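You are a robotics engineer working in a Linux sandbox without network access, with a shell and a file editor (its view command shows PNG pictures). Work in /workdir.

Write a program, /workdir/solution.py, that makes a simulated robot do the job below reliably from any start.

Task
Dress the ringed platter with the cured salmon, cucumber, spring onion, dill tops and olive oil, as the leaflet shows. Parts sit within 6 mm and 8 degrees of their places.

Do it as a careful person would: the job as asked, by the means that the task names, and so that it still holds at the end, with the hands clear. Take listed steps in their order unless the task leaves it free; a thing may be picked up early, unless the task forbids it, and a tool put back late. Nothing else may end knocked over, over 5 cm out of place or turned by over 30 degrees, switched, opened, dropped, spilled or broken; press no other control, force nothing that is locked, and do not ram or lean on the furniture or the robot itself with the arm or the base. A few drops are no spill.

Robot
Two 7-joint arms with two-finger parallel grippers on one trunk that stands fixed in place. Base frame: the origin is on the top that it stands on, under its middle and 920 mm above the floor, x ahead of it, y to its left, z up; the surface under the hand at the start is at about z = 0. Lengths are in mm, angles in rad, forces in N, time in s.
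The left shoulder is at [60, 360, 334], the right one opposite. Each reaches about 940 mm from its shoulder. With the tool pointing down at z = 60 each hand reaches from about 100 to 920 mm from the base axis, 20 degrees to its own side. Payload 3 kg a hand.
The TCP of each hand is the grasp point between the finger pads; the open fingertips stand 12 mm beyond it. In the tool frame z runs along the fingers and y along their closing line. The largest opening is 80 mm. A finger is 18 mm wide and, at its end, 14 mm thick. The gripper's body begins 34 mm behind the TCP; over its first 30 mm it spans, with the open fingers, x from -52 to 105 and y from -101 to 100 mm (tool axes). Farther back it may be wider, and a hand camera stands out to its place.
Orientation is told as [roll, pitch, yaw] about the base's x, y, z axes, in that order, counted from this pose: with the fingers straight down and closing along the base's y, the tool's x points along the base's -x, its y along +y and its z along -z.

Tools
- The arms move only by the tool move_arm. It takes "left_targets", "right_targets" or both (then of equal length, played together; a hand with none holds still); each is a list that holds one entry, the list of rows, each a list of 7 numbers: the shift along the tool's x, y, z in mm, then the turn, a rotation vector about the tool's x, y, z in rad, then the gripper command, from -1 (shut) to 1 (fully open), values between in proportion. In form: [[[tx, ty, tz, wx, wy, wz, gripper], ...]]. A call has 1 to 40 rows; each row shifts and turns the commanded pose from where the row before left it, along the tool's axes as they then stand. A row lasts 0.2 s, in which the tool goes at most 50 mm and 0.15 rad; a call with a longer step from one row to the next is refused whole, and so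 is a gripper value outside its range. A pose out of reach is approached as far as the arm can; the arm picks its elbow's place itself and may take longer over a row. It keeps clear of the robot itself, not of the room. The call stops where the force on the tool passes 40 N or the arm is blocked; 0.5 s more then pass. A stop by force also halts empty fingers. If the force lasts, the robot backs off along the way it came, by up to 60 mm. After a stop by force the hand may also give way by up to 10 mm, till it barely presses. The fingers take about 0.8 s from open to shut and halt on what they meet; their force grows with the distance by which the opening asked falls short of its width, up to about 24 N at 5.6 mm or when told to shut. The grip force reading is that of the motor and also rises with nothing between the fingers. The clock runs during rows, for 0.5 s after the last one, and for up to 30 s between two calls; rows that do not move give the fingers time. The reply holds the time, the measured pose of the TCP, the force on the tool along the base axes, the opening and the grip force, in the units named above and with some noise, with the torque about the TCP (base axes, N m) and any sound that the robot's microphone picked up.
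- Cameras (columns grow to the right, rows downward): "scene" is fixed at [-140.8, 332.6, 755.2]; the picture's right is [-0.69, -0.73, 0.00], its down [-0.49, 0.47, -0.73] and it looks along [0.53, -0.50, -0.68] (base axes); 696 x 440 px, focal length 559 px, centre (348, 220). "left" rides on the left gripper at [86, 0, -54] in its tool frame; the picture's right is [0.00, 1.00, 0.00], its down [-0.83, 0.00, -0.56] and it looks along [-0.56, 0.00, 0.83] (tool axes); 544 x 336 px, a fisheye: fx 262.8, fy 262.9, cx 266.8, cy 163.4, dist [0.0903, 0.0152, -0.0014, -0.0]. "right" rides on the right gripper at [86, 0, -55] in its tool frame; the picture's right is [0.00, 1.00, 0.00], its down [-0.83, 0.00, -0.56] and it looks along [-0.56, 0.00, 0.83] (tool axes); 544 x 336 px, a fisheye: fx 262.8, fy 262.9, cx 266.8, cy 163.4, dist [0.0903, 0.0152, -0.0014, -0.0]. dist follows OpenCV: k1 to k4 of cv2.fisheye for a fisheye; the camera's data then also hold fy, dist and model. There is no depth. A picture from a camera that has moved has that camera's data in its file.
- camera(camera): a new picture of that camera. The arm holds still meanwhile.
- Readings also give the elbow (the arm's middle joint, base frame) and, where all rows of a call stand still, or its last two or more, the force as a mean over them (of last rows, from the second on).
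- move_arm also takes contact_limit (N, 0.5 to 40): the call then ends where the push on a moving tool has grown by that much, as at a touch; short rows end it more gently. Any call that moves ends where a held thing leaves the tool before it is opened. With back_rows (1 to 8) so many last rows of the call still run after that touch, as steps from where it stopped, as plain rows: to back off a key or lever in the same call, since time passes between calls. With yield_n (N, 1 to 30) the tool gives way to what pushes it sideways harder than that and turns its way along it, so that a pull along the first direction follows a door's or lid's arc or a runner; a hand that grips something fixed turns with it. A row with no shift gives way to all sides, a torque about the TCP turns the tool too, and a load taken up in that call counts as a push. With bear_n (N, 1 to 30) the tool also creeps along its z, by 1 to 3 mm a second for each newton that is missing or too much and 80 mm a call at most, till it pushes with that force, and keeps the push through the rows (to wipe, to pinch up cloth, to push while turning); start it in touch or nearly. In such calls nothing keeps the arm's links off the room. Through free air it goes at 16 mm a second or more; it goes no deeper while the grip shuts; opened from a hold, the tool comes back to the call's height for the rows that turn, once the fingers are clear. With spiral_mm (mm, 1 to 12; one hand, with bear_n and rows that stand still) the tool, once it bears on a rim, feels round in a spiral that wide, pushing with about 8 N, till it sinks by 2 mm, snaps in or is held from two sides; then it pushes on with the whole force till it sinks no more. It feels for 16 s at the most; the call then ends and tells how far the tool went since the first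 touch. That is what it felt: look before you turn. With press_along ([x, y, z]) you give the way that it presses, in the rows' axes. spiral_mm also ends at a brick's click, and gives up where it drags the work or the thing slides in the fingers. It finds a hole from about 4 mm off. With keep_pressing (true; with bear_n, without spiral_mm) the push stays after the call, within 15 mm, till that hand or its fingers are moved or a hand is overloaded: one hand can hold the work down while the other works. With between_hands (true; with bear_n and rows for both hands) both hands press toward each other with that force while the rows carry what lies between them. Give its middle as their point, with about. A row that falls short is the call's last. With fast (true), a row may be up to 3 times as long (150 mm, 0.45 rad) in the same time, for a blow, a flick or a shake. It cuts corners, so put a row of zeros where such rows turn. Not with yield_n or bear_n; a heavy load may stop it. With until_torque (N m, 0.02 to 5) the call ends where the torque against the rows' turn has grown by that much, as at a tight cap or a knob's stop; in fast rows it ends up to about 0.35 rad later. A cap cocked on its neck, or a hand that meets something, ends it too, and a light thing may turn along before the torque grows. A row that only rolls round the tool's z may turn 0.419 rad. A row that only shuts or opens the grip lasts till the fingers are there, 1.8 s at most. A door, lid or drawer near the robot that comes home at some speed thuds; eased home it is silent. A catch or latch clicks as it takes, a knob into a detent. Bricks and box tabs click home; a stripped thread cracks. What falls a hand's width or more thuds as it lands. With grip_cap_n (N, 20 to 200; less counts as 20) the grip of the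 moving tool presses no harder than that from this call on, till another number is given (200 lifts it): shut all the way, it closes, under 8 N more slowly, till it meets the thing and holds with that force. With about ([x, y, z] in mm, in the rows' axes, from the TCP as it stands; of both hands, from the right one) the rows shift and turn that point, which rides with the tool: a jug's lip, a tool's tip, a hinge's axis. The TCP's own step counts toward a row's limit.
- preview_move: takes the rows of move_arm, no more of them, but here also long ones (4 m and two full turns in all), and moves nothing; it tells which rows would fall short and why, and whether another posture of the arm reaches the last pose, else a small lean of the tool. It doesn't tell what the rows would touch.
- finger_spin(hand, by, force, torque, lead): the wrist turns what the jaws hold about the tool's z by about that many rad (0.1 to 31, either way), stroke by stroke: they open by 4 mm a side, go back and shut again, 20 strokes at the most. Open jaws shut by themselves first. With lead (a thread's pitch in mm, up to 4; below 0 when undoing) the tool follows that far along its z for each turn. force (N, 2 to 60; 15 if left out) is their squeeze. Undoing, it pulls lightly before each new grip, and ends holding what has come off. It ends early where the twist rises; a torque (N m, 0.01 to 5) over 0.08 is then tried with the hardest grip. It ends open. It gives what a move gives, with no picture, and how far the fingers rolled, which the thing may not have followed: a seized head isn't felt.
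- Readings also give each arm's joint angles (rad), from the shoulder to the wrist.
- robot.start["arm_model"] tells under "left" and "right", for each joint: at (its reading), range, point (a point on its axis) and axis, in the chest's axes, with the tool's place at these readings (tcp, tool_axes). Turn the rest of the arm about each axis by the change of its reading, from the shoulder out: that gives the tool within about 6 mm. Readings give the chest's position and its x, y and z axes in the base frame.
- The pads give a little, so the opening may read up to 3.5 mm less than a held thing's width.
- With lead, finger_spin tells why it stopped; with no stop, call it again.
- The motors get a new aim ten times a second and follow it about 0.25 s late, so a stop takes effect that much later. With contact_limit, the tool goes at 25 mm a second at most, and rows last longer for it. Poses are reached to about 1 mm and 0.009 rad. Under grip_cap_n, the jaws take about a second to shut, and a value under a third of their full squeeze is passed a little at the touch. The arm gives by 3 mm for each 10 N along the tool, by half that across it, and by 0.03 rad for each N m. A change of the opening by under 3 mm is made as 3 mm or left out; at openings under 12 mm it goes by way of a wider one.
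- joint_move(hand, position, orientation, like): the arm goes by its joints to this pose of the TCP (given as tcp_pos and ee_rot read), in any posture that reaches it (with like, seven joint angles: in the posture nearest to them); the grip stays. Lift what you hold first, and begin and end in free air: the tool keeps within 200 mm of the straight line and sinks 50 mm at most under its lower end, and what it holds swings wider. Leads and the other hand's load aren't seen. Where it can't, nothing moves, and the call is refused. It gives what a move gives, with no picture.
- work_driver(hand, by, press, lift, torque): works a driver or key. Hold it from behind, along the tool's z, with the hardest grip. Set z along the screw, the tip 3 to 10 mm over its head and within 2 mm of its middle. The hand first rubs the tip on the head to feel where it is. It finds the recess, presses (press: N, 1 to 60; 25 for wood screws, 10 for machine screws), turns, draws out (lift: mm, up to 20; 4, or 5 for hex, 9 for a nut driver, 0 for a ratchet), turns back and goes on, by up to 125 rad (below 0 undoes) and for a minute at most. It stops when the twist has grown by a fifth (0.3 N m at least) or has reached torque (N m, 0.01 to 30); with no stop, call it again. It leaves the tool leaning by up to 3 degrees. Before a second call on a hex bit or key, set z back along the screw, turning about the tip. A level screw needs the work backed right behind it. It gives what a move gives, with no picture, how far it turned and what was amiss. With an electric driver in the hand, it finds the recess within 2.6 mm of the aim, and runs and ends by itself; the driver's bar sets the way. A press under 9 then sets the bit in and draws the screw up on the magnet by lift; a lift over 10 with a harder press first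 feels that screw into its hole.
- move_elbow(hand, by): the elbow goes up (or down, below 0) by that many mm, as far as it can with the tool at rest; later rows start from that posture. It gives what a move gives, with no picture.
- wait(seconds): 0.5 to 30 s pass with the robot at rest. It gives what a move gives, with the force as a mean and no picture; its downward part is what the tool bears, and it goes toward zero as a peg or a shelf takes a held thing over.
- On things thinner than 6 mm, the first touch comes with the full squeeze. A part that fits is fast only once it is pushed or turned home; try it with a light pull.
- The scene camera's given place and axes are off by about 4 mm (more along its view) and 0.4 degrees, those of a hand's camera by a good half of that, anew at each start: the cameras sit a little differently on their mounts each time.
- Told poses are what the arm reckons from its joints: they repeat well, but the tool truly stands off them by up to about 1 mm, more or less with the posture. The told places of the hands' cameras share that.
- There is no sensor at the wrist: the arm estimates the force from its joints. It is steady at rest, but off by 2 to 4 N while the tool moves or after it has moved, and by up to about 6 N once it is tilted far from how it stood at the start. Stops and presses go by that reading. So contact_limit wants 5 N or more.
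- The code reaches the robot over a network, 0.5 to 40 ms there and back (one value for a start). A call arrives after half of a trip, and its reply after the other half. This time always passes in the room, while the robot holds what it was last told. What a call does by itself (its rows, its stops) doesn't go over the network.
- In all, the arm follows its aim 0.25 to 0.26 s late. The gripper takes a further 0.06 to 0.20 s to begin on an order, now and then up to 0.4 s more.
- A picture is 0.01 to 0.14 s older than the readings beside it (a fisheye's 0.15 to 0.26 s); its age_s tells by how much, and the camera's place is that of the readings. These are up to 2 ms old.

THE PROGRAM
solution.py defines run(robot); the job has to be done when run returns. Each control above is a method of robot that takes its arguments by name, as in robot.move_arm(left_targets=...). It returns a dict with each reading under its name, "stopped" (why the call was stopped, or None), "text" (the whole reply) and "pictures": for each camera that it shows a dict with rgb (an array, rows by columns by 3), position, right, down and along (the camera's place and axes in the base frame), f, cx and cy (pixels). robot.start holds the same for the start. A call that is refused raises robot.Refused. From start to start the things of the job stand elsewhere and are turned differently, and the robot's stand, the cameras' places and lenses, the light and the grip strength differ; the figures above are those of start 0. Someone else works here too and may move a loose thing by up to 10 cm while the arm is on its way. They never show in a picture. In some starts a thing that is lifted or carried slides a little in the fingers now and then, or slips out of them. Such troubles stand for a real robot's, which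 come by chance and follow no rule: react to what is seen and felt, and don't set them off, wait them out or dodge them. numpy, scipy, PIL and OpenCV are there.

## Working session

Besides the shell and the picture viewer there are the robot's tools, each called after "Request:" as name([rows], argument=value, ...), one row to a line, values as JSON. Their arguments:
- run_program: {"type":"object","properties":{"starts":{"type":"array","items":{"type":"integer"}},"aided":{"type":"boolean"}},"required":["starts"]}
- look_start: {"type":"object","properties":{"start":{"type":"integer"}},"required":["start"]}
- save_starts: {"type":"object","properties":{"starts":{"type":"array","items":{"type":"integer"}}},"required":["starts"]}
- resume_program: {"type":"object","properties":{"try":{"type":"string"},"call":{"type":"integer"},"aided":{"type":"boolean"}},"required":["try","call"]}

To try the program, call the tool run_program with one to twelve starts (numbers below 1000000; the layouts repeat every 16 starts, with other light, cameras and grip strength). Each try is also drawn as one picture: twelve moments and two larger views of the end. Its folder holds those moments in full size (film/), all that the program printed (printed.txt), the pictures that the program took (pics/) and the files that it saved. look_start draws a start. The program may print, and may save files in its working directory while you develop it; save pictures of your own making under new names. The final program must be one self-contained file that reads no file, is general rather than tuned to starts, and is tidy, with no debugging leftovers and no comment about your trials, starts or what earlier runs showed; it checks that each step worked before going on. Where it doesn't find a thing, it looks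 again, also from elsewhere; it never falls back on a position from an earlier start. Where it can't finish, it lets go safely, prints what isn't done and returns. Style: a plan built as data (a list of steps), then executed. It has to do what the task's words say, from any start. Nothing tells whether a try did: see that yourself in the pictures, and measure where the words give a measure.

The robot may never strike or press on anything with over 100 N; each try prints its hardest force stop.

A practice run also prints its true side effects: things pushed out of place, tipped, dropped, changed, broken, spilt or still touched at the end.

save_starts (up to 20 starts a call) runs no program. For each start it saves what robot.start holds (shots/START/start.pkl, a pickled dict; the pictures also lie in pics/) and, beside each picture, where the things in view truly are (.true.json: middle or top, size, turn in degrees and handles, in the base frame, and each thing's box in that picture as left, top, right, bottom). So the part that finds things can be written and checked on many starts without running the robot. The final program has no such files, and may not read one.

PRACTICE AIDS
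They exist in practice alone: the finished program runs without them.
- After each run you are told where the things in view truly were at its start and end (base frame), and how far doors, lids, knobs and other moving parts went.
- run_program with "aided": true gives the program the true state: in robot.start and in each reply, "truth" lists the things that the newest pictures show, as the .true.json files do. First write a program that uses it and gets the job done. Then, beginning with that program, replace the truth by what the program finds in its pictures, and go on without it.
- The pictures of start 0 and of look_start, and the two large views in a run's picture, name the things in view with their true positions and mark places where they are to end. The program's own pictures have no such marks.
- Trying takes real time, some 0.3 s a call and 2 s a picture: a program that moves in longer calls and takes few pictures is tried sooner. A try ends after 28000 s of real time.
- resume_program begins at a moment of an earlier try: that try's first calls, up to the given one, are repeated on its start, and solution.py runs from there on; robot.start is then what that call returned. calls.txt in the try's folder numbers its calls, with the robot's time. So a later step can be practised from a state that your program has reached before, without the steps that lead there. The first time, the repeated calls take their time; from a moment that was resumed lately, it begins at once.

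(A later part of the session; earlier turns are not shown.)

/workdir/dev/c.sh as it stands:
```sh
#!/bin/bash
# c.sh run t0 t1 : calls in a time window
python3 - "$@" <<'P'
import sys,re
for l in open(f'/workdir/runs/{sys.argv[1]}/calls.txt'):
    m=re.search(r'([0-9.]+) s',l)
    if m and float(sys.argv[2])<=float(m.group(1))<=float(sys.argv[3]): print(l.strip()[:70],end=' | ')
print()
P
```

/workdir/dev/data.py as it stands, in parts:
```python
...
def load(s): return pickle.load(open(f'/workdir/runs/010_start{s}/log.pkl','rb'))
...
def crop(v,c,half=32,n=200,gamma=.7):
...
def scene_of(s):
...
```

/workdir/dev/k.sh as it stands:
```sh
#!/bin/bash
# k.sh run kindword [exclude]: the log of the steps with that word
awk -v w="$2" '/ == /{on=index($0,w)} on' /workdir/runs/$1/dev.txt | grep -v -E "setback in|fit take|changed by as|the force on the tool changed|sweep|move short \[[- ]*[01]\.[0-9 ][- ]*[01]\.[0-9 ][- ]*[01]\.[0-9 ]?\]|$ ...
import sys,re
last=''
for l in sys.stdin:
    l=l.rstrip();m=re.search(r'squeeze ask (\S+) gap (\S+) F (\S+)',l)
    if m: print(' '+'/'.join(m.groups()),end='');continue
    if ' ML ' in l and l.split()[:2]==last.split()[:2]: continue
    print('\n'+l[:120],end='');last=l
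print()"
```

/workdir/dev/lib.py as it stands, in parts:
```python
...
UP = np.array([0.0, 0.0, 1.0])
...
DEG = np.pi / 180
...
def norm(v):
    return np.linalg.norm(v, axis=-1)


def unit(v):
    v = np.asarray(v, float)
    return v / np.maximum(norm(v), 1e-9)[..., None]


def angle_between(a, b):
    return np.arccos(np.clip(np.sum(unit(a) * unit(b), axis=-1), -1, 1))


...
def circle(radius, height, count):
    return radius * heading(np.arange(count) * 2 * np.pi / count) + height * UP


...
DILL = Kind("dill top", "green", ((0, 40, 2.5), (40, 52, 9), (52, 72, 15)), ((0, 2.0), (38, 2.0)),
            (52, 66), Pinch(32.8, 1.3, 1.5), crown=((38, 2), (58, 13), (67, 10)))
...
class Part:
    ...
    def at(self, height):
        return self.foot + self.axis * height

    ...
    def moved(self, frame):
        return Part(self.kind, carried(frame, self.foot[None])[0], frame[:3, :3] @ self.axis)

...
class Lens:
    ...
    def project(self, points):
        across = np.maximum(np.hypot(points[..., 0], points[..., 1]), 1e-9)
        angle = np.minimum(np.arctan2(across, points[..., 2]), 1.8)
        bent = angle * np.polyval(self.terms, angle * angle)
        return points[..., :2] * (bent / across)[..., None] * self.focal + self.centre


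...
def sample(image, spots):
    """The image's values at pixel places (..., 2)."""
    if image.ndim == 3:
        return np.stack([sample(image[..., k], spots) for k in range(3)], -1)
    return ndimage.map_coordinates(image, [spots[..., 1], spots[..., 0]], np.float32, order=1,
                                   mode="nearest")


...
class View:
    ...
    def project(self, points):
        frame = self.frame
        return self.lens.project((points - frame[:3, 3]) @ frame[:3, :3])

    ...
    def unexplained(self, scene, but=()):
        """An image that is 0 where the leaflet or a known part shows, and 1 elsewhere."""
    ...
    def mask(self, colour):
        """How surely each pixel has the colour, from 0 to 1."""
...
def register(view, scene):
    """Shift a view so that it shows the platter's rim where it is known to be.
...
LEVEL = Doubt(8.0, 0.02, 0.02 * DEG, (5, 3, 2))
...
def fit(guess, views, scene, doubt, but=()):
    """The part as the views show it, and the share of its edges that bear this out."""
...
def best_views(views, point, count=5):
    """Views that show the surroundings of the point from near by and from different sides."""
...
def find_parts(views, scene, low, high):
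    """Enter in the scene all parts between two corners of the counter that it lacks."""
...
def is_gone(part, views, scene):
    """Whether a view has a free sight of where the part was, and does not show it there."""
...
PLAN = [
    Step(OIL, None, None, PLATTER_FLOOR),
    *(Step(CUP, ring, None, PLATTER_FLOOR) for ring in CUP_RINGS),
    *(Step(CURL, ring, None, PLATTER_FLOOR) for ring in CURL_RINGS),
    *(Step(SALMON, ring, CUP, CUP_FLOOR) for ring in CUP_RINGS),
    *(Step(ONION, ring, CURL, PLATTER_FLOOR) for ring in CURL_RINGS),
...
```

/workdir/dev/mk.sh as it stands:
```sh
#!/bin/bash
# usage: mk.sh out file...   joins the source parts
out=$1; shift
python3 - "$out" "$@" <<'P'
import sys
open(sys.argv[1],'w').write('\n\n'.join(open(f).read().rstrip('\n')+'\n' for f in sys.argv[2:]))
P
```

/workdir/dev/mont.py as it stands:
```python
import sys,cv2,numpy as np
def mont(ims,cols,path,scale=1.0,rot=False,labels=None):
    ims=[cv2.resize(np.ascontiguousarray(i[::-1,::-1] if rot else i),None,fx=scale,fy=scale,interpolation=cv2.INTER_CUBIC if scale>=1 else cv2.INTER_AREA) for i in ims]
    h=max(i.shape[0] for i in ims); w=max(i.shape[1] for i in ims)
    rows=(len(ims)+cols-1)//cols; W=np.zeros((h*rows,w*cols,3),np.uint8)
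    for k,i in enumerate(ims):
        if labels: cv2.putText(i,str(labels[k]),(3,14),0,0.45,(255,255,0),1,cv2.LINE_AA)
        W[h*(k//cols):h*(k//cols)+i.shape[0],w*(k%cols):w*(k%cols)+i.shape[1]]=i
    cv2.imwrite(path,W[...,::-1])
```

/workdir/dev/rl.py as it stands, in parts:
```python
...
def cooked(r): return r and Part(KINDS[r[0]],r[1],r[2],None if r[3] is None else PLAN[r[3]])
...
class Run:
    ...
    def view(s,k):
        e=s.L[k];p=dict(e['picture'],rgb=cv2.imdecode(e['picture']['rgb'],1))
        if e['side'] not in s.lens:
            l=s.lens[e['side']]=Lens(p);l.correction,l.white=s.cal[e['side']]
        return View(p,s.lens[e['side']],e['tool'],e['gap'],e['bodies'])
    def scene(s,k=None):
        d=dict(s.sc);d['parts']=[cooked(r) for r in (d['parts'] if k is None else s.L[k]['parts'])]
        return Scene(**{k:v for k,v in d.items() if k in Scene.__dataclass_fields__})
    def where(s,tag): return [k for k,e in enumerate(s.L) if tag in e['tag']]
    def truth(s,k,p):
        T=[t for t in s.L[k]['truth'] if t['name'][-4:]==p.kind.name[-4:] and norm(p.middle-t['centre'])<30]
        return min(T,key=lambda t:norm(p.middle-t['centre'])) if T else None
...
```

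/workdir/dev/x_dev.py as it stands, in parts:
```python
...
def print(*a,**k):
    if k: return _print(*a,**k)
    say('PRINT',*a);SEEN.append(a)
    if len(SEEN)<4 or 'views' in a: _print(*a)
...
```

Request:
run_program(starts=[1,5,10,19,16], aided=true)

```text
start 1: the program ran to its end; ended at 380 s after 290 calls; force stops 0; side effects: bites dill2 is still touched; picture: runs/032_start1/film.png
truly, at the start (base frame, mm): ringed platter middle [350.0, -120.0, 7.0], turned -90.0 degrees; cucumber cup middle [175.0, -95.0, 13.0], turned -100.0 degrees; salmon roll middle [248.0, -438.0, 15.0], turned 76.0 degrees; dill top middle [548.0, 189.0, 6.0], turned 168.0 degrees; cucumber ribbon curl middle [273.0, 159.0, 22.0], turned -90.0 degrees; spring onion brush middle [495.0, 138.0, 37.0], turned -90.0 degrees; cucumber cup middle [190.0, 149.0, 21.0], turned -101.0 degrees; salmon roll middle [203.0, -200.0, 15.0], turned -179.0 degrees; dill top middle [393.0, 139.0, 6.0], turned 6.0 degrees; cucumber ribbon curl middle [337.0, 94.0, 14.0], turned -174.0 degrees; spring onion brush middle [495.0, 74.0, 37.0], turned -90.0 degrees; cucumber cup middle [420.0, 41.0, 13.0], turned -56.0 degrees; salmon roll middle [242.0, -323.0, 23.0], turned -83.0 degrees; dill top middle [512.0, -203.0, 6.0], turned -102.0 degrees; cucumber ribbon curl middle [378.0, -281.0, 22.0], turned 80.0 degrees; spring onion brush middle [495.0, 10.0, 37.0], turned -90.0 degrees
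truly, at the end (base frame, mm): ringed platter middle [350.0, -120.0, 7.0], turned -90.0 degrees; cucumber cup middle [175.0, -95.0, 13.0], turned -100.0 degrees; salmon roll middle [248.0, -438.0, 15.0], turned 76.0 degrees; dill top middle [548.0, 189.0, 6.0], turned 168.0 degrees; spring onion brush middle [495.0, 138.0, 37.0], turned -90.0 degrees; cucumber cup middle [190.0, 149.0, 21.0], turned -101.0 degrees; salmon roll middle [420.0, -119.0, 33.0], turned -152.0 degrees; dill top middle [393.0, 139.0, 6.0], turned 6.0 degrees; cucumber ribbon curl middle [337.0, 94.0, 14.0], turned -174.0 degrees; spring onion brush middle [495.0, 74.0, 37.0], turned -90.0 degrees; cucumber cup middle [418.0, -120.0, 22.0], turned -58.0 degrees; salmon roll middle [242.0, -323.0, 23.0], turned -83.0 degrees; dill top middle [416.0, -121.0, 91.0], turned -121.0 degrees; cucumber ribbon curl middle [378.0, -281.0, 22.0], turned 80.0 degrees; spring onion brush middle [495.0, 10.0, 37.0], turned -90.0 degrees; olive oil dish middle [447.0, -310.0, 14.0], turned 7.0 degrees
Not done: the dill top on ring 1
62 views 417 s

start 5: the program ran to its end; ended at 333 s after 243 calls; force stops 0; side effects: bites dill2 is still touched; picture: runs/032_start5/film.png
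truly, at the start (base frame, mm): ringed platter middle [350.0, -120.0, 7.0], turned -90.0 degrees; cucumber cup middle [364.0, 144.0, 13.0], turned 175.0 degrees; salmon roll middle [179.0, -99.0, 15.0], turned 8.0 degrees; dill top middle [428.0, 149.0, 6.0], turned -105.0 degrees; cucumber ribbon curl middle [409.0, 71.0, 14.0], turned 41.0 degrees; spring onion brush middle [495.0, 138.0, 37.0], turned -90.0 degrees; cucumber cup middle [191.0, 129.0, 21.0], turned 127.0 degrees; salmon roll middle [176.0, -186.0, 15.0], turned -40.0 degrees; dill top middle [591.0, 118.0, 6.0], turned 120.0 degrees; cucumber ribbon curl middle [273.0, 95.0, 22.0], turned -20.0 degrees; spring onion brush middle [495.0, 74.0, 37.0], turned -90.0 degrees; cucumber cup middle [212.0, 31.0, 21.0], turned -40.0 degrees; salmon roll middle [514.0, -209.0, 15.0], turned 169.0 degrees; dill top middle [443.0, -309.0, 6.0], turned -94.0 degrees; cucumber ribbon curl middle [273.0, 31.0, 22.0], turned 50.0 degrees; spring onion brush middle [495.0, 10.0, 37.0], turned -90.0 degrees
truly, at the end (base frame, mm): ringed platter middle [350.0, -120.0, 7.0], turned -90.0 degrees; cucumber cup middle [364.0, 144.0, 13.0], turned 175.0 degrees; salmon roll middle [179.0, -99.0, 15.0], turned 8.0 degrees; dill top middle [428.0, 149.0, 6.0], turned -105.0 degrees; cucumber ribbon curl middle [409.0, 71.0, 14.0], turned 41.0 degrees; spring onion brush middle [495.0, 138.0, 37.0], turned -90.0 degrees; cucumber cup middle [191.0, 129.0, 21.0], turned 127.0 degrees; salmon roll middle [176.0, -186.0, 15.0], turned -40.0 degrees; dill top middle [591.0, 118.0, 6.0], turned 120.0 degrees; cucumber ribbon curl middle [273.0, 95.0, 22.0], turned -20.0 degrees; spring onion brush middle [495.0, 74.0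, 37.0], turned -90.0 degrees; cucumber cup middle [417.0, -119.0, 22.0], turned -80.0 degrees; salmon roll middle [419.0, -120.0, 33.0], turned -173.0 degrees; dill top middle [416.0, -119.0, 92.0], turned -141.0 degrees; cucumber ribbon curl middle [273.0, 31.0, 22.0], turned 50.0 degrees; spring onion brush middle [495.0, 10.0, 37.0], turned -90.0 degrees
Not done: the dill top on ring 1
56 views 388 s

start 10: the program ran to its end; ended at 647 s after 587 calls; force stops 0; side effects: bites dill2 is still touched; picture: runs/032_start10/film.png
truly, at the start (base frame, mm): ringed platter middle [350.0, -120.0, 7.0], turned -90.0 degrees; cucumber cup middle [269.0, 145.0, 21.0], turned 144.0 degrees; salmon roll middle [500.0, -215.0, 15.0], turned -93.0 degrees; dill top middle [624.0, 143.0, 6.0], turned -67.0 degrees; cucumber ribbon curl middle [348.0, 132.0, 14.0], turned 114.0 degrees; spring onion brush middle [506.0, 143.0, 37.0], turned -88.0 degrees; salmon roll middle [354.0, -317.0, 23.0], turned 174.0 degrees; dill top middle [418.0, 125.0, 6.0], turned 13.0 degrees; cucumber ribbon curl middle [516.0, -99.0, 14.0], turned 142.0 degrees; spring onion brush middle [509.0, 79.0, 37.0], turned -88.0 degrees; salmon roll middle [490.0, -288.0, 15.0], turned -11.0 degrees; dill top middle [403.0, 64.0, 6.0], turned -83.0 degrees; cucumber ribbon curl middle [271.0, 55.0, 22.0], turned 34.0 degrees; spring onion brush middle [511.0, 15.0, 37.0], turned -88.0 degrees; olive oil dish middle [300.0, -395.0, 22.0], turned -122.0 degrees; leaflet middle [664.0, -140.0, 133.0], turned -90.0 degrees
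truly, at the end (base frame, mm): ringed platter middle [350.0, -120.0, 7.0], turned -90.0 degrees; cucumber cup middle [269.0, 145.0, 21.0], turned 144.0 degrees; salmon roll middle [419.0, -117.0, 33.0], turned -89.0 degrees; dill top middle [624.0, 143.0, 6.0], turned -67.0 degrees; cucumber ribbon curl middle [348.0, 132.0, 14.0], turned 114.0 degrees; spring onion brush middle [506.0, 143.0, 37.0], turned -88.0 degrees; cucumber cup middle [168.0, 8.0, 18.0], turned 116.0 degrees; salmon roll middle [354.0, -317.0, 23.0], turned 174.0 degrees; dill top middle [418.0, 125.0, 6.0], turned 13.0 degrees; cucumber ribbon curl middle [516.0, -99.0, 14.0], turned 142.0 degrees; spring onion brush middle [509.0, 79.0, 37.0], turned -88.0 degrees; cucumber cup middle [419.0, -118.0, 22.0], turned 75.0 degrees; salmon roll middle [490.0, -288.0, 15.0], turned -11.0 degrees; dill top middle [417.0, -116.0, 91.0], turned -112.0 degrees; cucumber ribbon curl middle [271.0, 55.0, 22.0], turned 34.0 degrees; spring onion brush middle [511.0, 15.0, 37.0], turned -88.0 degrees
Not done: the dill top on ring 1
96 views 721 s

start 19: the program ran to its end; ended at 467 s after 395 calls; force stops 0; side effects: bites dill2 is still touched; picture: runs/032_start19/film.png
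truly, at the start (base frame, mm): ringed platter middle [346.0, -125.0, 7.0], turned -90.0 degrees; cucumber cup middle [424.0, 61.0, 13.0], turned 153.0 degrees; salmon roll middle [481.0, -317.0, 15.0], turned -171.0 degrees; dill top middle [588.0, 167.0, 6.0], turned -166.0 degrees; cucumber ribbon curl middle [432.0, 153.0, 14.0], turned -95.0 degrees; spring onion brush middle [495.0, 138.0, 37.0], turned -90.0 degrees; cucumber cup middle [212.0, 95.0, 21.0], turned -65.0 degrees; salmon roll middle [235.0, -407.0, 23.0], turned 20.0 degrees; dill top middle [359.0, 98.0, 6.0], turned -152.0 degrees; cucumber ribbon curl middle [313.0, 158.0, 19.0], turned -178.0 degrees; spring onion brush middle [495.0, 74.0, 37.0], turned -90.0 degrees; cucumber cup middle [212.0, 31.0, 21.0], turned -40.0 degrees; salmon roll middle [316.0, -367.0, 23.0], turned -130.0 degrees; dill top middle [356.0, 30.0, 6.0], turned -147.0 degrees; cucumber ribbon curl middle [175.0, -90.0, 14.0], turned -85.0 degrees; spring onion brush middle [495.0, 10.0, 37.0], turned -90.0 degrees
truly, at the end (base frame, mm): ringed platter middle [346.0, -125.0, 7.0], turned -90.0 degrees; cucumber cup middle [417.0, -123.0, 22.0], turned 169.0 degrees; salmon roll middle [419.0, -123.0, 33.0], turned -157.0 degrees; dill top middle [588.0, 167.0, 6.0], turned -166.0 degrees; cucumber ribbon curl middle [432.0, 153.0, 14.0], turned -95.0 degrees; spring onion brush middle [495.0, 138.0, 37.0], turned -90.0 degrees; cucumber cup middle [212.0, 95.0, 21.0], turned -65.0 degrees; salmon roll middle [235.0, -407.0, 23.0], turned 20.0 degrees; dill top middle [359.0, 98.0, 6.0], turned -152.0 degrees; cucumber ribbon curl middle [313.0, 158.0, 19.0], turned -178.0 degrees; spring onion brush middle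 [495.0, 74.0, 37.0], turned -90.0 degrees; cucumber cup middle [212.0, 31.0, 21.0], turned -40.0 degrees; salmon roll middle [316.0, -367.0, 23.0], turned -130.0 degrees; dill top middle [415.0, -124.0, 93.0], turned -119.0 degrees; cucumber ribbon curl middle [175.0, -90.0, 14.0], turned -85.0 degrees; spring onion brush middle [495.0, 10.0, 37.0], turned -90.0 degrees
Not done: the dill top on ring 1
74 views 525 s

start 16: the program ran to its end; ended at 403 s after 303 calls; force stops 0; side effects: bites dill1 is still touched; picture: runs/032_start16/film.png
truly, at the start (base frame, mm): ringed platter middle [350.0, -220.0, 7.0], turned -90.0 degrees; cucumber cup middle [212.0, 59.0, 21.0], turned -90.0 degrees; salmon roll middle [254.0, -463.0, 23.0], turned -114.0 degrees; dill top middle [574.0, 72.0, 6.0], turned 127.0 degrees; cucumber ribbon curl middle [411.0, 10.0, 14.0], turned 14.0 degrees; spring onion brush middle [495.0, 38.0, 37.0], turned -90.0 degrees; cucumber cup middle [322.0, -66.0, 17.0], turned -176.0 degrees; salmon roll middle [186.0, -335.0, 14.0], turned 8.0 degrees; dill top middle [501.0, -139.0, 6.0], turned 79.0 degrees; cucumber ribbon curl middle [193.0, -112.0, 19.0], turned 158.0 degrees; spring onion brush middle [495.0, -26.0, 37.0], turned -90.0 degrees; cucumber cup middle [181.0, -247.0, 13.0], turned 95.0 degrees; salmon roll middle [469.0, -391.0, 15.0], turned 18.0 degrees; dill top middle [493.0, -328.0, 6.0], turned 35.0 degrees; cucumber ribbon curl middle [345.0, -1.0, 14.0], turned 5.0 degrees; spring onion brush middle [495.0, -90.0, 37.0], turned -90.0 degrees
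truly, at the end (base frame, mm): ringed platter middle [350.0, -220.0, 7.0], turned -90.0 degrees; cucumber cup middle [212.0, 59.0, 21.0], turned -90.0 degrees; salmon roll middle [254.0, -463.0, 23.0], turned -114.0 degrees; dill top middle [574.0, 72.0, 6.0], turned 127.0 degrees; cucumber ribbon curl middle [411.0, 10.0, 14.0], turned 14.0 degrees; spring onion brush middle [495.0, 38.0, 37.0], turned -90.0 degrees; cucumber cup middle [418.0, -219.0, 22.0], turned 112.0 degrees; salmon roll middle [186.0, -335.0, 14.0], turned 8.0 degrees; dill top middle [416.0, -219.0, 91.0], turned -100.0 degrees; cucumber ribbon curl middle [193.0, -112.0, 19.0], turned 158.0 degrees; spring onion brush middle [495.0, -26.0, 37.0], turned -90.0 degrees; cucumber cup middle [181.0, -247.0, 13.0], turned 95.0 degrees; salmon roll middle [419.0, -218.0, 33.0], turned 51.0 degrees; dill top middle [493.0, -328.0, 6.0], turned 35.0 degrees; cucumber ribbon curl middle [345.0, -1.0, 14.0], turned 5.0 degrees; spring onion brush middle [495.0, -90.0, 37.0], turned -90.0 degrees
Not done: the dill top on ring 1
60 views 428 s
```

```bash
cd /workdir/runs; for d in 032_start*; do echo $d; grep EXP $d/dev.txt | sed -E 's/ +/ /g; s/^.*EXP//; s/\[ /[/g; s/ y-1[45].//g'; done
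```

```text
032_start1
 3.7 0.5 | T1 c[-3. 2.2] z54 s[-0.7 2.1]0 | T2 c[-6.6 2. ] z54 s[-2.6 0.9]0 | T5 c[-7.6 0.3] z54 s[-2.6 0.9]0
 4.5 1 | T1 c[-3.4 2.5] z54 s[-1.2 2.4]0 | T5 c[-7.5 1.4] z54 s[-1.7 1.5]0 | T6 c[-8.4 1.9] z54 s[-2.5 2. ]0
 fail it has shifted in the fingers
032_start10
 3.7 0.5 | T1 c[-3.9 1.5] z54 s[-1.7 0.9]0 | T3 c[-6.7 1.2] z54 s[-1.7 0.9]0 | T5 c[-7.5 1.9] z54 s[-1.7 0.9]0
 4.5 1 | T0 c[-4.1 1.4] z54 s[-1.1 0.2]0 | T2 c[-8.3 1. ] z54 s[-3.3 0.7]0 | T2 c[-8.9 0.2] z54 s[-3.3 0.7]0
 3 1.5 | T1 c[-3.3 1.7] z54 s[-1.1 1.1]0 | T3 c[-7.5 1.3] z54 s[-1.7 0.4]0 | T4 c[-7.4 -0.1] z54 s[-1.7 0.4]0
 3.7 0.5 | T1 c[-3.3 1.9] z54 s[-1. -0.1]0 | T3 c[-6.1 1.6] z54 s[-1. -0.1]0 | T5 c[-6.8 0.8] z54 s[-1. -0.1]0
 4.5 1 | T0 c[-3.4 1.3] z54 s[-1.2 0.8]0 | T1 c[-8.3 0.2] z54 s[-3.3 -0.1]0 | T2 c[-8.3 0.2] z54 s[-3.3 -0.1]0
 3 1.5 | T2 c[-3.6 1.2] z54 s[-1.4 0.7]0 | T3 c[-7.8 0.9] z54 s[-2. -0.1]0 | T4 c[-8.4 0.1] z54 s[-2. -0.1]0
 3.7 0.5 | T0 c[-3. 1.5] z54 s[-1.4 0.2]0 | T1 c[-6.4 0.5] z53 s[-2.2 0.8]0 | T3 c[-7.8 0.3] z54 s[-2.2 0.8]0
 4.5 1 | T0 c[-3. 1.4] z54 s[-1.4 0.1]0 | T2 c[-8.6 0.9] z54 s[-3.6 0.6]0 | T3 c[-8.6 0.9] z54 s[-3.6 0.6]0
 3 1.5 | T2 c[-4.1 1.5] z54 s[-1.2 0.4]0 | T3 c[-8.4 1.2] z54 s[-2.6 0.3]0 | T4 c[-9. 0.4] z54 s[-3.4 0.9]0
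 3.7 0.5 | T1 c[-3. 1.4] z54 s[-1.4 0.1]0 | T1 c[-5.8 1.1] z54 s[-2.2 0.7]0 | T4 c[-7.2 1. ] z54 s[-2.2 0.7]0
 fail it has shifted in the fingers
032_start16
 4.5 1 | T0 c[-3.2 1. ] z54 s[0.8 -0. ]0 | T9 c[-6.2 1. ] z53 s[-0.2 -0. ]0 | T9 c[-6.2 1. ] z53 s[-0.2 -0. ]0
 fail it has shifted in the fingers
032_start19
 4.5 1 | T1 c[-4. 2.2] z54 s[-2.2 1.2]0 | T4 c[-9.4 0.7] z53 s[-3.6 0.8]0 | T4 c[-9.4 0.7] z54 s[-3.6 0.8]0
 3 1.5 | T1 c[-5.1 1.3] z54 s[-2.8 1.2]0 | T3 c[-8.7 1.1] z53 s[-4.2 0.8]0 | T6 c[-9.5 1.6] z53 s[-4.2 0.8]0
 3.7 0.5 | T2 c[-5.5 1.8] z54 s[-2.4 1.2]0 | T2 c[-8.2 1. ] z54 s[-3.7 0.8]0 | T4 c[-9.6 0.7] z54 s[-3.7 0.8]0
 4.5 1 | T2 c[-5. 2.4] z54 s[-2.4 0.9]0 | T4 c[-10. 1.7] z53 s[-4.6 1. ]0 | T5 c[-11.3 1.4] z54 s[-4.6 1. ]0
 3 1.5 | T2 c[-4.5 1.9] z54 s[-2.8 0.9]0 | T3 c[-8.6 0.8] z54 s[-3.3 0. ]0 | T5 c[-9.5 1.3] z54 s[-3.3 0. ]0
 fail it has shifted in the fingers
032_start5
 4.5 1 | T0 c[-3. 1.2] z54 s[-0. 0.7]0 | T3 c[-7.2 -0.1] z54 s[-2.1 0. ]0 | T4 c[-7.2 -0.1] z54 s[-2.1 0. ]0
 fail it has shifted in the fingers
```

```bash
cd /workdir/dev; ./mk.sh lib.py src/*.py; cat > t25.py <<'E'
from rl import *
import sys
ims=[];lab=[]
for n in sys.argv[1:]:
    r=Run(n);last=None
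    K=[k for k in r.where('platter_views') if any(a['load'] and 'dill' in a['load'][0] for a in r.L[k]['arms'].values())]
    for k in K:
        e=r.L[k];a=e['arms'][e['side']]
        if not a['load'] or k+2 in K: continue
        p=cooked(a['load']).moved(a['tool']);t=r.truth(k,p);s=np.degrees(np.arctan2(a['tool'][1,0],a['tool'][0,0]))
        print(n[-2:],k,e['side'],'ring',PLAN[e['step']].ring,'side %.0f'%s,'lean %.0f'%(angle_between(a['tool'][:3,2],-UP)/DEG*np.sign(a['tool'][2,0])),t and 'spin %.0f'%((t['yaw']-s+180)%360-180))
E
OMP_NUM_THREADS=1 python3 t25.py 026_start{32,34,38,39,40,41,43,46}
```

```text
32 211 right ring 0 side -1 lean -45 spin -149
32 221 right ring 2 side 15 lean -50 spin -145
32 234 right ring 4 side -11 lean -47 spin -150
34 204 right ring 0 side 9 lean -41 spin -150
34 226 right ring 2 side 18 lean -44 spin -148
34 255 right ring 4 side -1 lean -47 spin -149
38 172 right ring 0 side -22 lean -58 spin -150
38 182 right ring 2 side 19 lean -54 spin -149
39 182 right ring 0 side 28 lean -59 spin -149
39 203 right ring 2 side 19 lean -46 spin -150
39 248 right ring 4 side 10 lean -12 spin 43
40 197 right ring 0 side 19 lean -41 spin -149
40 207 right ring 2 side 18 lean -50 spin -148
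40 221 right ring 4 side -1 lean -48 spin -150
41 204 right ring 0 side 19 lean -47 spin -150
41 218 left ring 2 side 87 lean -55 spin -147
43 180 right ring 0 side -1 lean -42 spin -149
43 190 left ring 2 side 99 lean -35 spin -145
46 178 right ring 0 side 20 lean -47 spin -150
46 190 right ring 2 side 17 lean -57 spin -147
46 204 right ring 4 side -1 lean -47 spin -150
```

```bash
cd /workdir/dev; ./k.sh 026_start39 dill | cut -c1-200 | tail -50
```

```text
v193 == the dill top on ring 3
v196 inspect top [433.8 159.8 9.5] t77 | err [0.8 0.8 3.5] T78
v196 plan right StopoverFalse cost 6.8 lean 1 axis 73 h 58 off 2 w 34.8 32.8/32.1/4.1
v200 inspect top [239.8 68. 16.6] t78 | err [0.8 1. 2.6] T78
v200 plan right Seat cost 3.1 lean 36 axis -42 h 59 off 4 w 32.8 30.8/28.3/19.0
v203 ML [0.8 -0.4 0.2] 1 deg a0.79 top [317.2 -59. 110.1] t1 | err [2.2 -0. 1.1] T1
v205 ML [-0.7 0.1 -0.2] 0 deg a0.76 top [318.1 -57.5 91.5] t5 | err [2.1 -0.5 0.5] T4
v207 MS [-1.2 -3.4 0. ] 0 deg a0.42 top [318.5 -61.4 54.3] t4 | err [2.5 0.6 0.3] T6
v210 MS [-0.9 -3.8 0. ] 0 deg a0.57 top [318.8 -61.7 54.3] t4 | err [2.8 0.3 0.3] T6
v210 == the dill top on ring 5
v213 inspect top [508.5 170.2 41. ] t0 | err [2.5 1.2 0. ] T3
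v213 plan right Seat cost 0.1 lean -6 axis -6 h 58 off 0 w 32.8
v214 P ring 5: the dill top is not where it was
v214 == the dill top on ring 5
v217 inspect top [508.8 170.2 41. ] t0 | err [2.8 1.2 0. ] T3
v217 plan right Seat cost 0.1 lean -6 axis -6 h 58 off 0 w 32.8
v218 P ring 5: the dill top is not where it was
v218 == the dill top on ring 5
v221 inspect top [508.7 170.3 41. ] t0 | err [2.7 1.3 0. ] T3
v221 plan right Seat cost 0.1 lean -6 axis -6 h 58 off 0 w 32.8
v222 P ring 5: the dill top is not where it was
v222 == the dill top on ring 5
v225 inspect top [508.5 170.2 41. ] t0 | err [2.5 1.2 0. ] T3
v225 plan right Seat cost 0.1 lean -6 axis -6 h 58 off 0 w 32.8
v226 P ring 5: the dill top is not where it was
v226 == the dill top on ring 5
v229 inspect top [508.8 170.3 41. ] t0 | err [2.8 1.3 0. ] T3
v229 plan right Seat cost 0.1 lean -6 axis -6 h 58 off 0 w 32.8
v230 P ring 5: the dill top is not where it was
v230 == the dill top on ring 5
v233 inspect top [508.7 170.3 41. ] t0 | err [2.7 1.3 0. ] T3
v233 plan right Seat cost 0.1 lean -6 axis -6 h 58 off 0 w 32.8
v234 P ring 5: the dill top is not where it was
v234 == the dill top on ring 5
v237 inspect top [508.8 170.3 41. ] t0 | err [2.8 1.3 0. ] T3
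v237 plan right Seat cost 0.1 lean -6 axis -6 h 58 off 0 w 32.8
v238 P ring 5: the dill top is not where it was
v238 == the dill top on ring 5
v241 inspect top [508.8 170.2 41. ] t0 | err [2.8 1.2 0. ] T3
v241 plan right Seat cost 0.1 lean -6 axis -6 h 58 off 0 w 32.8
v242 P ring 5: the dill top is not where it was
v242 == the dill top on ring 5
v245 inspect top [508.7 170.3 41. ] t0 | err [2.7 1.3 0. ] T3
v245 plan right Seat cost 0.1 lean -6 axis -6 h 58 off 0 w 32.8 30.8/31.0/0.0 30.4/30.0/0.0 29.4/29.5/1.3 28.9/29.2/2.3
v248 ML [0.5 0.4 0.9] 4 deg a0.79 top [320. -179.6 110.9] t4 | err [-4. 0.4 1.9] T3
v250 ML [0.4 0.3 0.3] 1 deg a0.71 top [323.2 -179.5 91.4] t6 | err [-3.8 0.5 2.4] T5
v250 P ring 5: it has slipped out of the fingers
v254 search [319.7 -178.4 111. ] 15 top [318.8 -61.9 54.2] t6
v257 PRINT Not done: the dill top on ring 5
v257 PRINT 257 views 1803 s
```

```bash
cd /workdir/dev; cat > t26.py <<'E'
import sys
from rl import *
r=Run('026_start39');ims=[];K=[210,211,212,213,245,246,247,248,249,203,204,250]
p0=[p for p in r.scene(213).parts if p.kind is DILL and p.step is None][0]
for k in K:
    e=r.L[k];v=r.view(k);sc=r.scene(k)
    H=[s for s,a in e['arms'].items() if a['load']]
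    if H: a=e['arms'][H[0]];p=cooked(a['load']).moved(a['tool']);register(v,sc)
    else: p=p0
    if k==250: p=Part(DILL,np.array([319,-179,18.]),UP)
    print(k,r.truth(k,p),v.eye-p.middle)
    im,to=crop(v,p.at(45),40,200)
    a,b=to(np.array([p.foot,p.at(65)]));
    for s in np.linspace(0,1,6): cv2.circle(im,tuple((a+s*(b-a)).round().astype(int).tolist()),1,(255,0,255),-1)
    ims.append(im)
mont(ims,6,'../v/a.png',labels=list(map(str,K)))
v=r.view(213);sc=r.scene(213);p=[p for p in sc.parts if p.kind is DILL and p.step is None][0]
s,a=fit(p,[v],sc,LEVEL,[p]);print(s.middle-p.middle,a,is_gone(p,[v],sc))
E
OMP_NUM_THREADS=1 python3 t26.py | sed "s/'name': 'dill top', //; s/'size': [^]]*], //"; grep -A6 " v250 " ../runs/026_start39/dev.txt | cut -c1-150 | head -12
```

```text
210 {'centre': [506.0, 169.0, 41.0], 'yaw': -94.0, 'tilt': 3, 'foot_top_z': [4.0, 78.0]} [-89.9   0.9 144.5]
211 {'centre': [506.0, 169.0, 41.0], 'yaw': -94.0, 'tilt': 3, 'foot_top_z': [4.0, 78.0]} [ 16.4  88.1 144.9]
212 {'centre': [506.0, 169.0, 41.0], 'yaw': -94.0, 'tilt': 3, 'foot_top_z': [4.0, 78.0]} [ 83.6 -31.6 144.9]
213 {'centre': [506.0, 169.0, 41.0], 'yaw': -94.0, 'tilt': 3, 'foot_top_z': [4.0, 78.0]} [-54.4 -77.8 125.7]
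245 {'centre': [506.0, 169.0, 41.0], 'yaw': -94.0, 'tilt': 3, 'foot_top_z': [4.0, 78.0]} [-69.1 -63.8 126.6]
246 {'centre': [324.0, -180.0, 109.0], 'yaw': 53.0, 'tilt': 3, 'foot_top_z': [72.0, 146.0]} [92.8 14.7 71.5]
247 {'centre': [324.0, -180.0, 109.0], 'yaw': 53.0, 'tilt': 3, 'foot_top_z': [72.0, 146.0]} [-43.4 249.9  97.6]
248 {'centre': [327.0, -180.0, 89.0], 'yaw': 53.0, 'tilt': 5, 'foot_top_z': [51.0, 127.0]} [99.2 10.7 60.5]
249 {'centre': [327.0, -180.0, 89.0], 'yaw': 53.0, 'tilt': 5, 'foot_top_z': [51.0, 127.0]} [-46.8 249.5 116.2]
203 {'centre': [316.0, -57.0, 91.0], 'yaw': -131.0, 'tilt': 4, 'foot_top_z': [54.0, 128.0]} [102.1  36.4  -0.2]
204 {'centre': [316.0, -57.0, 91.0], 'yaw': -131.0, 'tilt': 4, 'foot_top_z': [54.0, 128.0]} [-50.4 283.9 208.3]
250 None [109.8  37.1 160.5]
[2.6 2.3 0. ] 0.7942070969369225 False
  1745 v250  fit measure_load moved [0.4 0.3 0.3] 1 deg a0.71  top [ 323.2 -179.5   91.4] t6 | err [-3.8  0.5  2.4] T5 [0.  0.1 0.4] [-0.4  0.1  0.1]
  1747 v250 move short [ 0.5  0.4 -0.6] F 1.9
  1748 v250   STOP move_arm row 4 (right hand): the force on the tool changed by as much as 
  1755 v250 move short [-0.4  1.3  0.2] F 0.0
  1755 v250   setback in deliver it has slipped out of the fingers
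  1755 v250 PRINT the dill top on ring 5: it has slipped out of the fingers
  1775 v254 search [ 319.7 -178.4  111. ] 15  top [318.8 -61.9  54.2] t6
  1798 v257 PRINT Not done: the dill top on ring 5
  1798 v257 PRINT 257 views 1803 s
```

View /workdir/v/a.png

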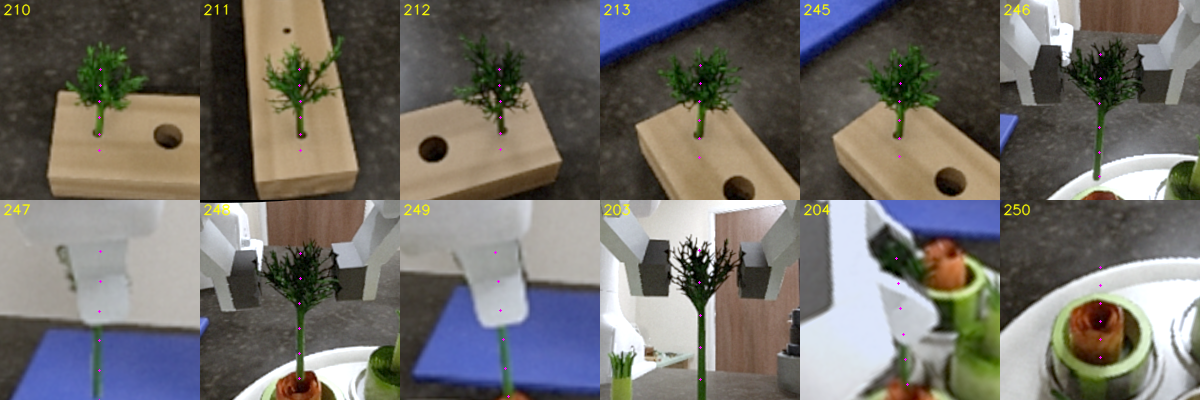

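```bash
cd /workdir/dev; cat > t27.py <<'E'
from rl import *
def head_side(part,views,scene):
    sides=unit(np.cross(part.axis,[view.eye-part.middle for view in views]));steps=np.arange(-22,23);offs=[]
    for view,side in zip(views,sides):
        pts=part.at(np.arange(45,95)[:,None,None])+steps[:,None]*side
        w=sample(view.mask('green')*view.unexplained(scene,[part]),view.project(pts)).sum(0)
        offs.append(w@steps/(w.sum()+1))
    return np.linalg.lstsq(sides,offs,rcond=0.1)[0],offs
for d in sorted(glob.glob('../runs/*_start*')):
    n=int(d.split('start')[1])
    if n%16!=7: continue
    try: r=Run(d.split('/')[-1]);K=r.where('inspect')
    except Exception as e: continue
    for k in K[::3]:
        sc=r.scene(k);P=[p for p in sc.parts if p.kind is DILL and p.step is None and p.tilt<.3]
        if not P or r.L[k]['step']<13: continue
        V=[r.view(j) for j in (k,k+1,k+2)];p=P[0]
        if norm(V[0].eye-p.middle)>200: continue
        h,o=head_side(p,V,sc);print(d,k,h,np.degrees(np.arctan2(h[1],h[0])).round(),np.array(o),r.truth(k,p)['yaw'])
from data import scene_of
L,T,sc,V=scene_of(23);find_parts(V,sc,(400,100),(600,250));p=[p for p in sc.parts if p.kind is DILL and p.tilt<.3][0]
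h,o=head_side(p,best_views(V,p.middle),sc);print(h,np.degrees(np.arctan2(h[1],h[0])),o)
import json
for s in range(16):
    for f in glob.glob(f'../shots/{s}/pics/*scene.true.json'):
        T=json.load(open(f));T=T if isinstance(T,list) else T.get('things',T)
        print(s,[(t['centre'][2],t.get('tilt')) for t in T if 'dill' in t['name']],[(t['centre'][2],t.get('tilt')) for t in T if 'onion' in t['name'] and t.get('tilt',0)>2],end='; ')
E
OMP_NUM_THREADS=1 python3 t27.py
```

```text
../runs/026_start39 173 [-0.1 -2.  -0. ] -92.0 [-0.6 -1.   2.2] -94.0
../runs/026_start39 190 [-1.1 -2.8 -0. ] -112.0 [ 0.3 -3.1  0.4] -94.0
../runs/026_start39 194 [-0.8 -1.  -0. ] -130.0 [-0.4 -0.9 -2. ] -94.0
../runs/026_start39 211 [-1.3 -3.2 -0. ] -112.0 [ 0.4 -3.6  0.5] -94.0
../runs/026_start39 215 [-0.7 -2.9 -0. ] -104.0 [ 0.2 -3.   1.3] -94.0
../runs/026_start39 219 [-1.6 -3.2 -0. ] -116.0 [ 0.4 -3.7 -0.5] -94.0
../runs/026_start39 223 [-1.  -3.2 -0. ] -108.0 [ 0.4 -3.4  1.1] -94.0
../runs/026_start39 227 [-1.2 -2.7 -0. ] -114.0 [ 0.3 -3.1 -0. ] -94.0
../runs/026_start39 231 [-1.5 -2.8 -0. ] -118.0 [ 0.4 -3.3 -0.6] -94.0
../runs/026_start39 235 [-1.2 -3.3 -0. ] -110.0 [ 0.2 -3.7  1. ] -94.0
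../runs/026_start39 239 [-1.3 -3.  -0. ] -113.0 [ 0.4 -3.3 -0.5] -94.0
../runs/026_start39 243 [-1.2 -2.9 -0. ] -113.0 [ 0.8 -3.   1.4] -94.0Traceback (most recent call last):
  File "/workdir/dev/t27.py", line 21, in <module>
    L,T,sc,V=scene_of(23);find_parts(V,sc,(400,100),(600,250));p=[p for p in sc.parts if p.kind is DILL and p.tilt<.3][0]
             ~~~~~~~~^^^^
  File "/workdir/dev/data.py", line 34, in scene_of
    if lib.norm(d-m)>150:
                ~^~
ValueError: setting an array element with a sequence. The requested array has an inhomogeneous shape after 1 dimensions. The detected shape was (2,) + inhomogeneous part.
```

```bash
cd /workdir/dev; cat > /tmp/t.py <<'E'
from rl import *
r=Run('026_start39');ims=[];K=[250,251,252,253,254,255]
print([t for k in K for t in r.L[k]['truth'] if 'dill' in t['name'] and t['tilt']>12][:1])
for k in K: ims.append(crop(r.view(k),np.array([340,-179,20.]),110,300)[0])
mont(ims,3,'../v/a.png',labels=list(map(str,K)))
E
OMP_NUM_THREADS=1 PYTHONPATH=.:$PYTHONPATH python3 /tmp/t.py; ./c.sh 026_start39 1744 1757
```

```text
[{'name': 'dill top', 'centre': [359.0, -166.0, 32.0], 'size': [30.0, 32.0, 72.0], 'yaw': -35.0, 'tilt': 70, 'foot_top_z': [1.0, 62.0]}]
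1205 1744.3 s wait | 1206 1744.3 s camera | 1207 1745.3 s wait | 1208 1745.3 s camera | 1209 1746.1 s move_arm | 1210 1746.8 s move_arm | 1211 1748.1 s move_arm | 1212 1749.8 s move_arm | 1213 1750.5 s move_arm | 1214 1751.5 s wait | 1215 1754.5 s move_arm | 1216 1755.2 s move_arm | 1217 1756.2 s wait | 
```

View /workdir/v/a.png

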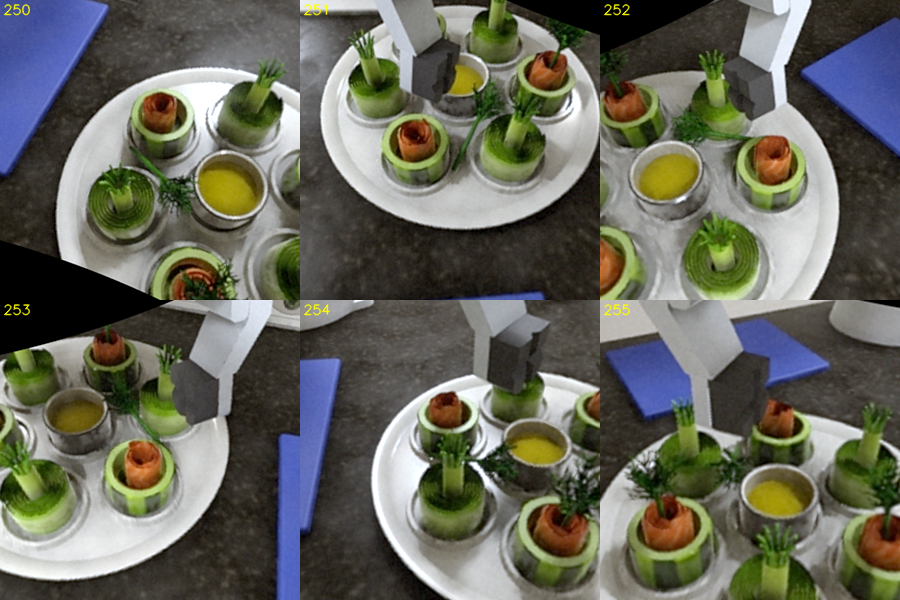

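```bash
cd /workdir/dev; ./k.sh 026_start38 oil | cut -c1-160 | head -12; grep -m3 -A1 "STOP.*40" ../runs/026_start38/dev.txt | cut -c1-200; ./k.sh 026_start41 salmon | cut -c1-160 | sed -n 8,40p; ./k.sh 026_start41 dill | cut -c1-200 | tail -22
```

```text
v22 == the olive oil dish on the middle ring
v25 inspect dish [467.8 -497.8 13.5] t0
v25 plan right Seat cost 0.0 lean 6 axis 6 h 22 off 0 w 48.0
v26 STOP move_arm row 1 (right hand): the force on the tool passed its limit at 50 45.0/49.0/9.1
v28 ML [1.5 0.2 -2.5] 0 deg a0.70 dish [351. -319.8 76. ] t0 [-0.3 0.2 -0. ]
v30 ML [1.9 0.1 -2.1] 0 deg a0.62 dish [352.5 -320.4 31.3] t0 [-0.4 0. -0.2]
v32 ML [1.5 0.2 -1. ] 0 deg a0.62 dish [351.6 -319.7 32. ] t0 [-0.4 -0.1 -0.2]
v34 MS [-3.4 0.7 -0. ] 0 deg a0.50 dish [346.8 -319.8 23.7] t0 [0.2 0. -0.1]
v100 ML [-0.8 1.6 1.1] 0 deg a0.81 roll [418.7 -218.7 89.9] t0 | err [-1.3 1.3 1.9] T0
v102 ML [-0.6 0.9 1.3] 0 deg a0.75 roll [418. -220.1 59.5] t0 | err [-1. 0.9 2.5] T0
v104 MS [0.4 0.6 -0. ] 0 deg a0.61 roll [418.6 -219.6 33. ] t0 | err [-0.4 0.4 -0. ] T0
v104 == the salmon roll on ring 3
v107 inspect roll [191.3 -298.3 15. ] t0 | err [0.3 0.7 0. ] T0
v107 plan left Seat cost 4.3 lean -18 axis -18 h 34 off 4 w 27.5
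v108 move short [0.9 0.8 2.5] F 0.1
v108 P ring 3: the fingers met something on their way to the salmon roll
v108 == the salmon roll on ring 3
v113 inspect roll [276.7 -538.1 13.2] t90 | err [-0.3 -0.1 -0.8] T90
v113 plan right StopoverTrue cost 10.1 lean 42 axis -48 h 23 off 4 w 27.5 25.5/25.6/10.0
v114 STOP move_arm row 1 (right hand): the held thing left the tool; the commanded
v114 P ring 3: it has slipped out of the fingers
v118 search [277.4 -538. 67.4] 16 roll [276.1 -534.6 13.2] t90
v118 == the salmon roll on ring 3
v123 inspect roll [276.4 -538.3 13.2] t90 | err [-0.6 -0.3 -0.8] T90
v123 plan right StopoverTrue cost 10.1 lean 42 axis -48 h 23 off 4 w 27.5 25.5/26.0/0.5 25.4/25.2/1.0 24.6/24.8/1.3 24.2/24.4/1.5 23.8/23.9/2.9
v124 STOP move_arm row 2 (right hand): the held thing left the tool; the commanded
v127 inspect roll [467.3 -505.3 15. ] t0 | err [-0.7 0.7 -0. ] T0
v127 plan right Seat cost 2.5 lean 0 axis 0 h 31 off 0 w 27.5 25.5/25.8/2.2
v130 ML [-0.6 -0. 0.3] 0 deg a0.81 roll [316.4 -161.9 89.1] t0 | err [-0.6 0.1 1.1] T0
v132 ML [-0.3 0.3 0. ] 0 deg a0.77 roll [316. -161.2 58.2] t0 | err [-1. -0.2 1.2] T0
v134 MS [-0.3 -1.7 -0. ] 0 deg a0.60 roll [316.1 -163.7 33.3] t0 | err [-0.9 -1.7 0.3] T0
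v134 == the salmon roll on ring 5
v137 inspect roll [191.5 -298.6 15. ] t0 | err [0.5 0.4 0. ] T0
v137 plan left Seat cost 4.6 lean 42 axis 42 h 34 off 0 w 27.5
v138 STOP move_arm row 1 (left hand): the held thing left the tool; the commanded p 25.5/25.4/3.0
v140 ML [1.8 1.5 -1.7] 0 deg a0.58 roll [314.4 -278.4 87. ] t0 | err [0.4 1.6 -2. ] T0
v140 P ring 5: it has shifted in the fingers
v140 == the salmon roll on ring 5
v140 P ring 5: the left hand cannot set its part down as it holds it
v140 == the salmon roll on ring 5
v140 P ring 5: the left hand cannot set its part down as it holds it
v238 == the dill top on ring 5
v241 inspect top [465.2 97.2 8.2] t77 | err [1.2 -2.8 -0.8] T78
v241 plan left StopoverFalse cost 7.1 lean 1 axis 73 h 58 off 2 w 34.8 32.8/33.0/0.0 32.4/31.9/0.0 31.3/31.1/0.1 30.5/30.0/0.1 29.4/29.0/0.0 28.4/27.9/0.1 27.3/27.1/0.0 27.1/27.1/0.0 27.1/27.1/0.0
v242 P ring 5: the fingers found nothing to hold
v242 == the dill top on ring 5
v245 inspect top [467.6 95.6 7.9] t78 | err [1.6 -2.4 -1.1] T78
v245 plan left StopoverFalse cost 7.2 lean 0 axis -73 h 58 off 2 w 34.8 32.8/33.0/0.0 32.4/31.9/0.1 31.3/31.1/0.0 30.5/30.0/0.0 29.4/29.0/0.2 28.4/27.9/0.0 27.3/27.1/0.0 27.1/27.1/0.1 27.1/27.1/0.0
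v246 P ring 5: the fingers found nothing to hold
v246 == the dill top on ring 5
v249 inspect top [469.3 96. 9. ] t77 | err [1.3 -2. -0. ] T78
v249 plan right StopoverFalse cost 8.1 lean -20 axis -90 h 58 off 4 w 34.8 32.8/32.5/0.0 31.9/31.5/0.1 30.9/30.7/0.1 30.1/29.6/0.1 29.0/28.6/0.1 28.0/27.5/0.1 27.1/27.5/0.1 27.1/27.5/0.0 27.1/27.5/0.1
v250 P ring 5: the fingers found nothing to hold
v250 == the dill top on ring 5
v253 inspect top [469.3 95.3 7.6] t79 | err [1.3 -2.7 -1.4] T78
v253 plan left StopoverFalse cost 10.2 lean -1 axis 73 h 59 off 4 w 34.8
v254 P ring 5: the dill top is not where it was
v254 == the dill top on ring 5
v257 inspect top [469.3 95.2 8.1] t78 | err [1.3 -2.8 -0.9] T78
v257 plan left StopoverFalse cost 9.7 lean -0 axis 73 h 58 off 2 w 34.8 32.8/33.0/0.0 32.4/31.9/0.1 31.3/31.1/0.0 30.5/30.0/0.0 29.4/29.0/0.1 28.4/27.9/0.1 27.3/27.1/0.0 27.1/27.1/0.0 27.1/27.1/0.0
v258 P ring 5: the fingers found nothing to hold
v261 PRINT Not done: the dill top on ring 5
v261 PRINT 261 views 1890 s
```

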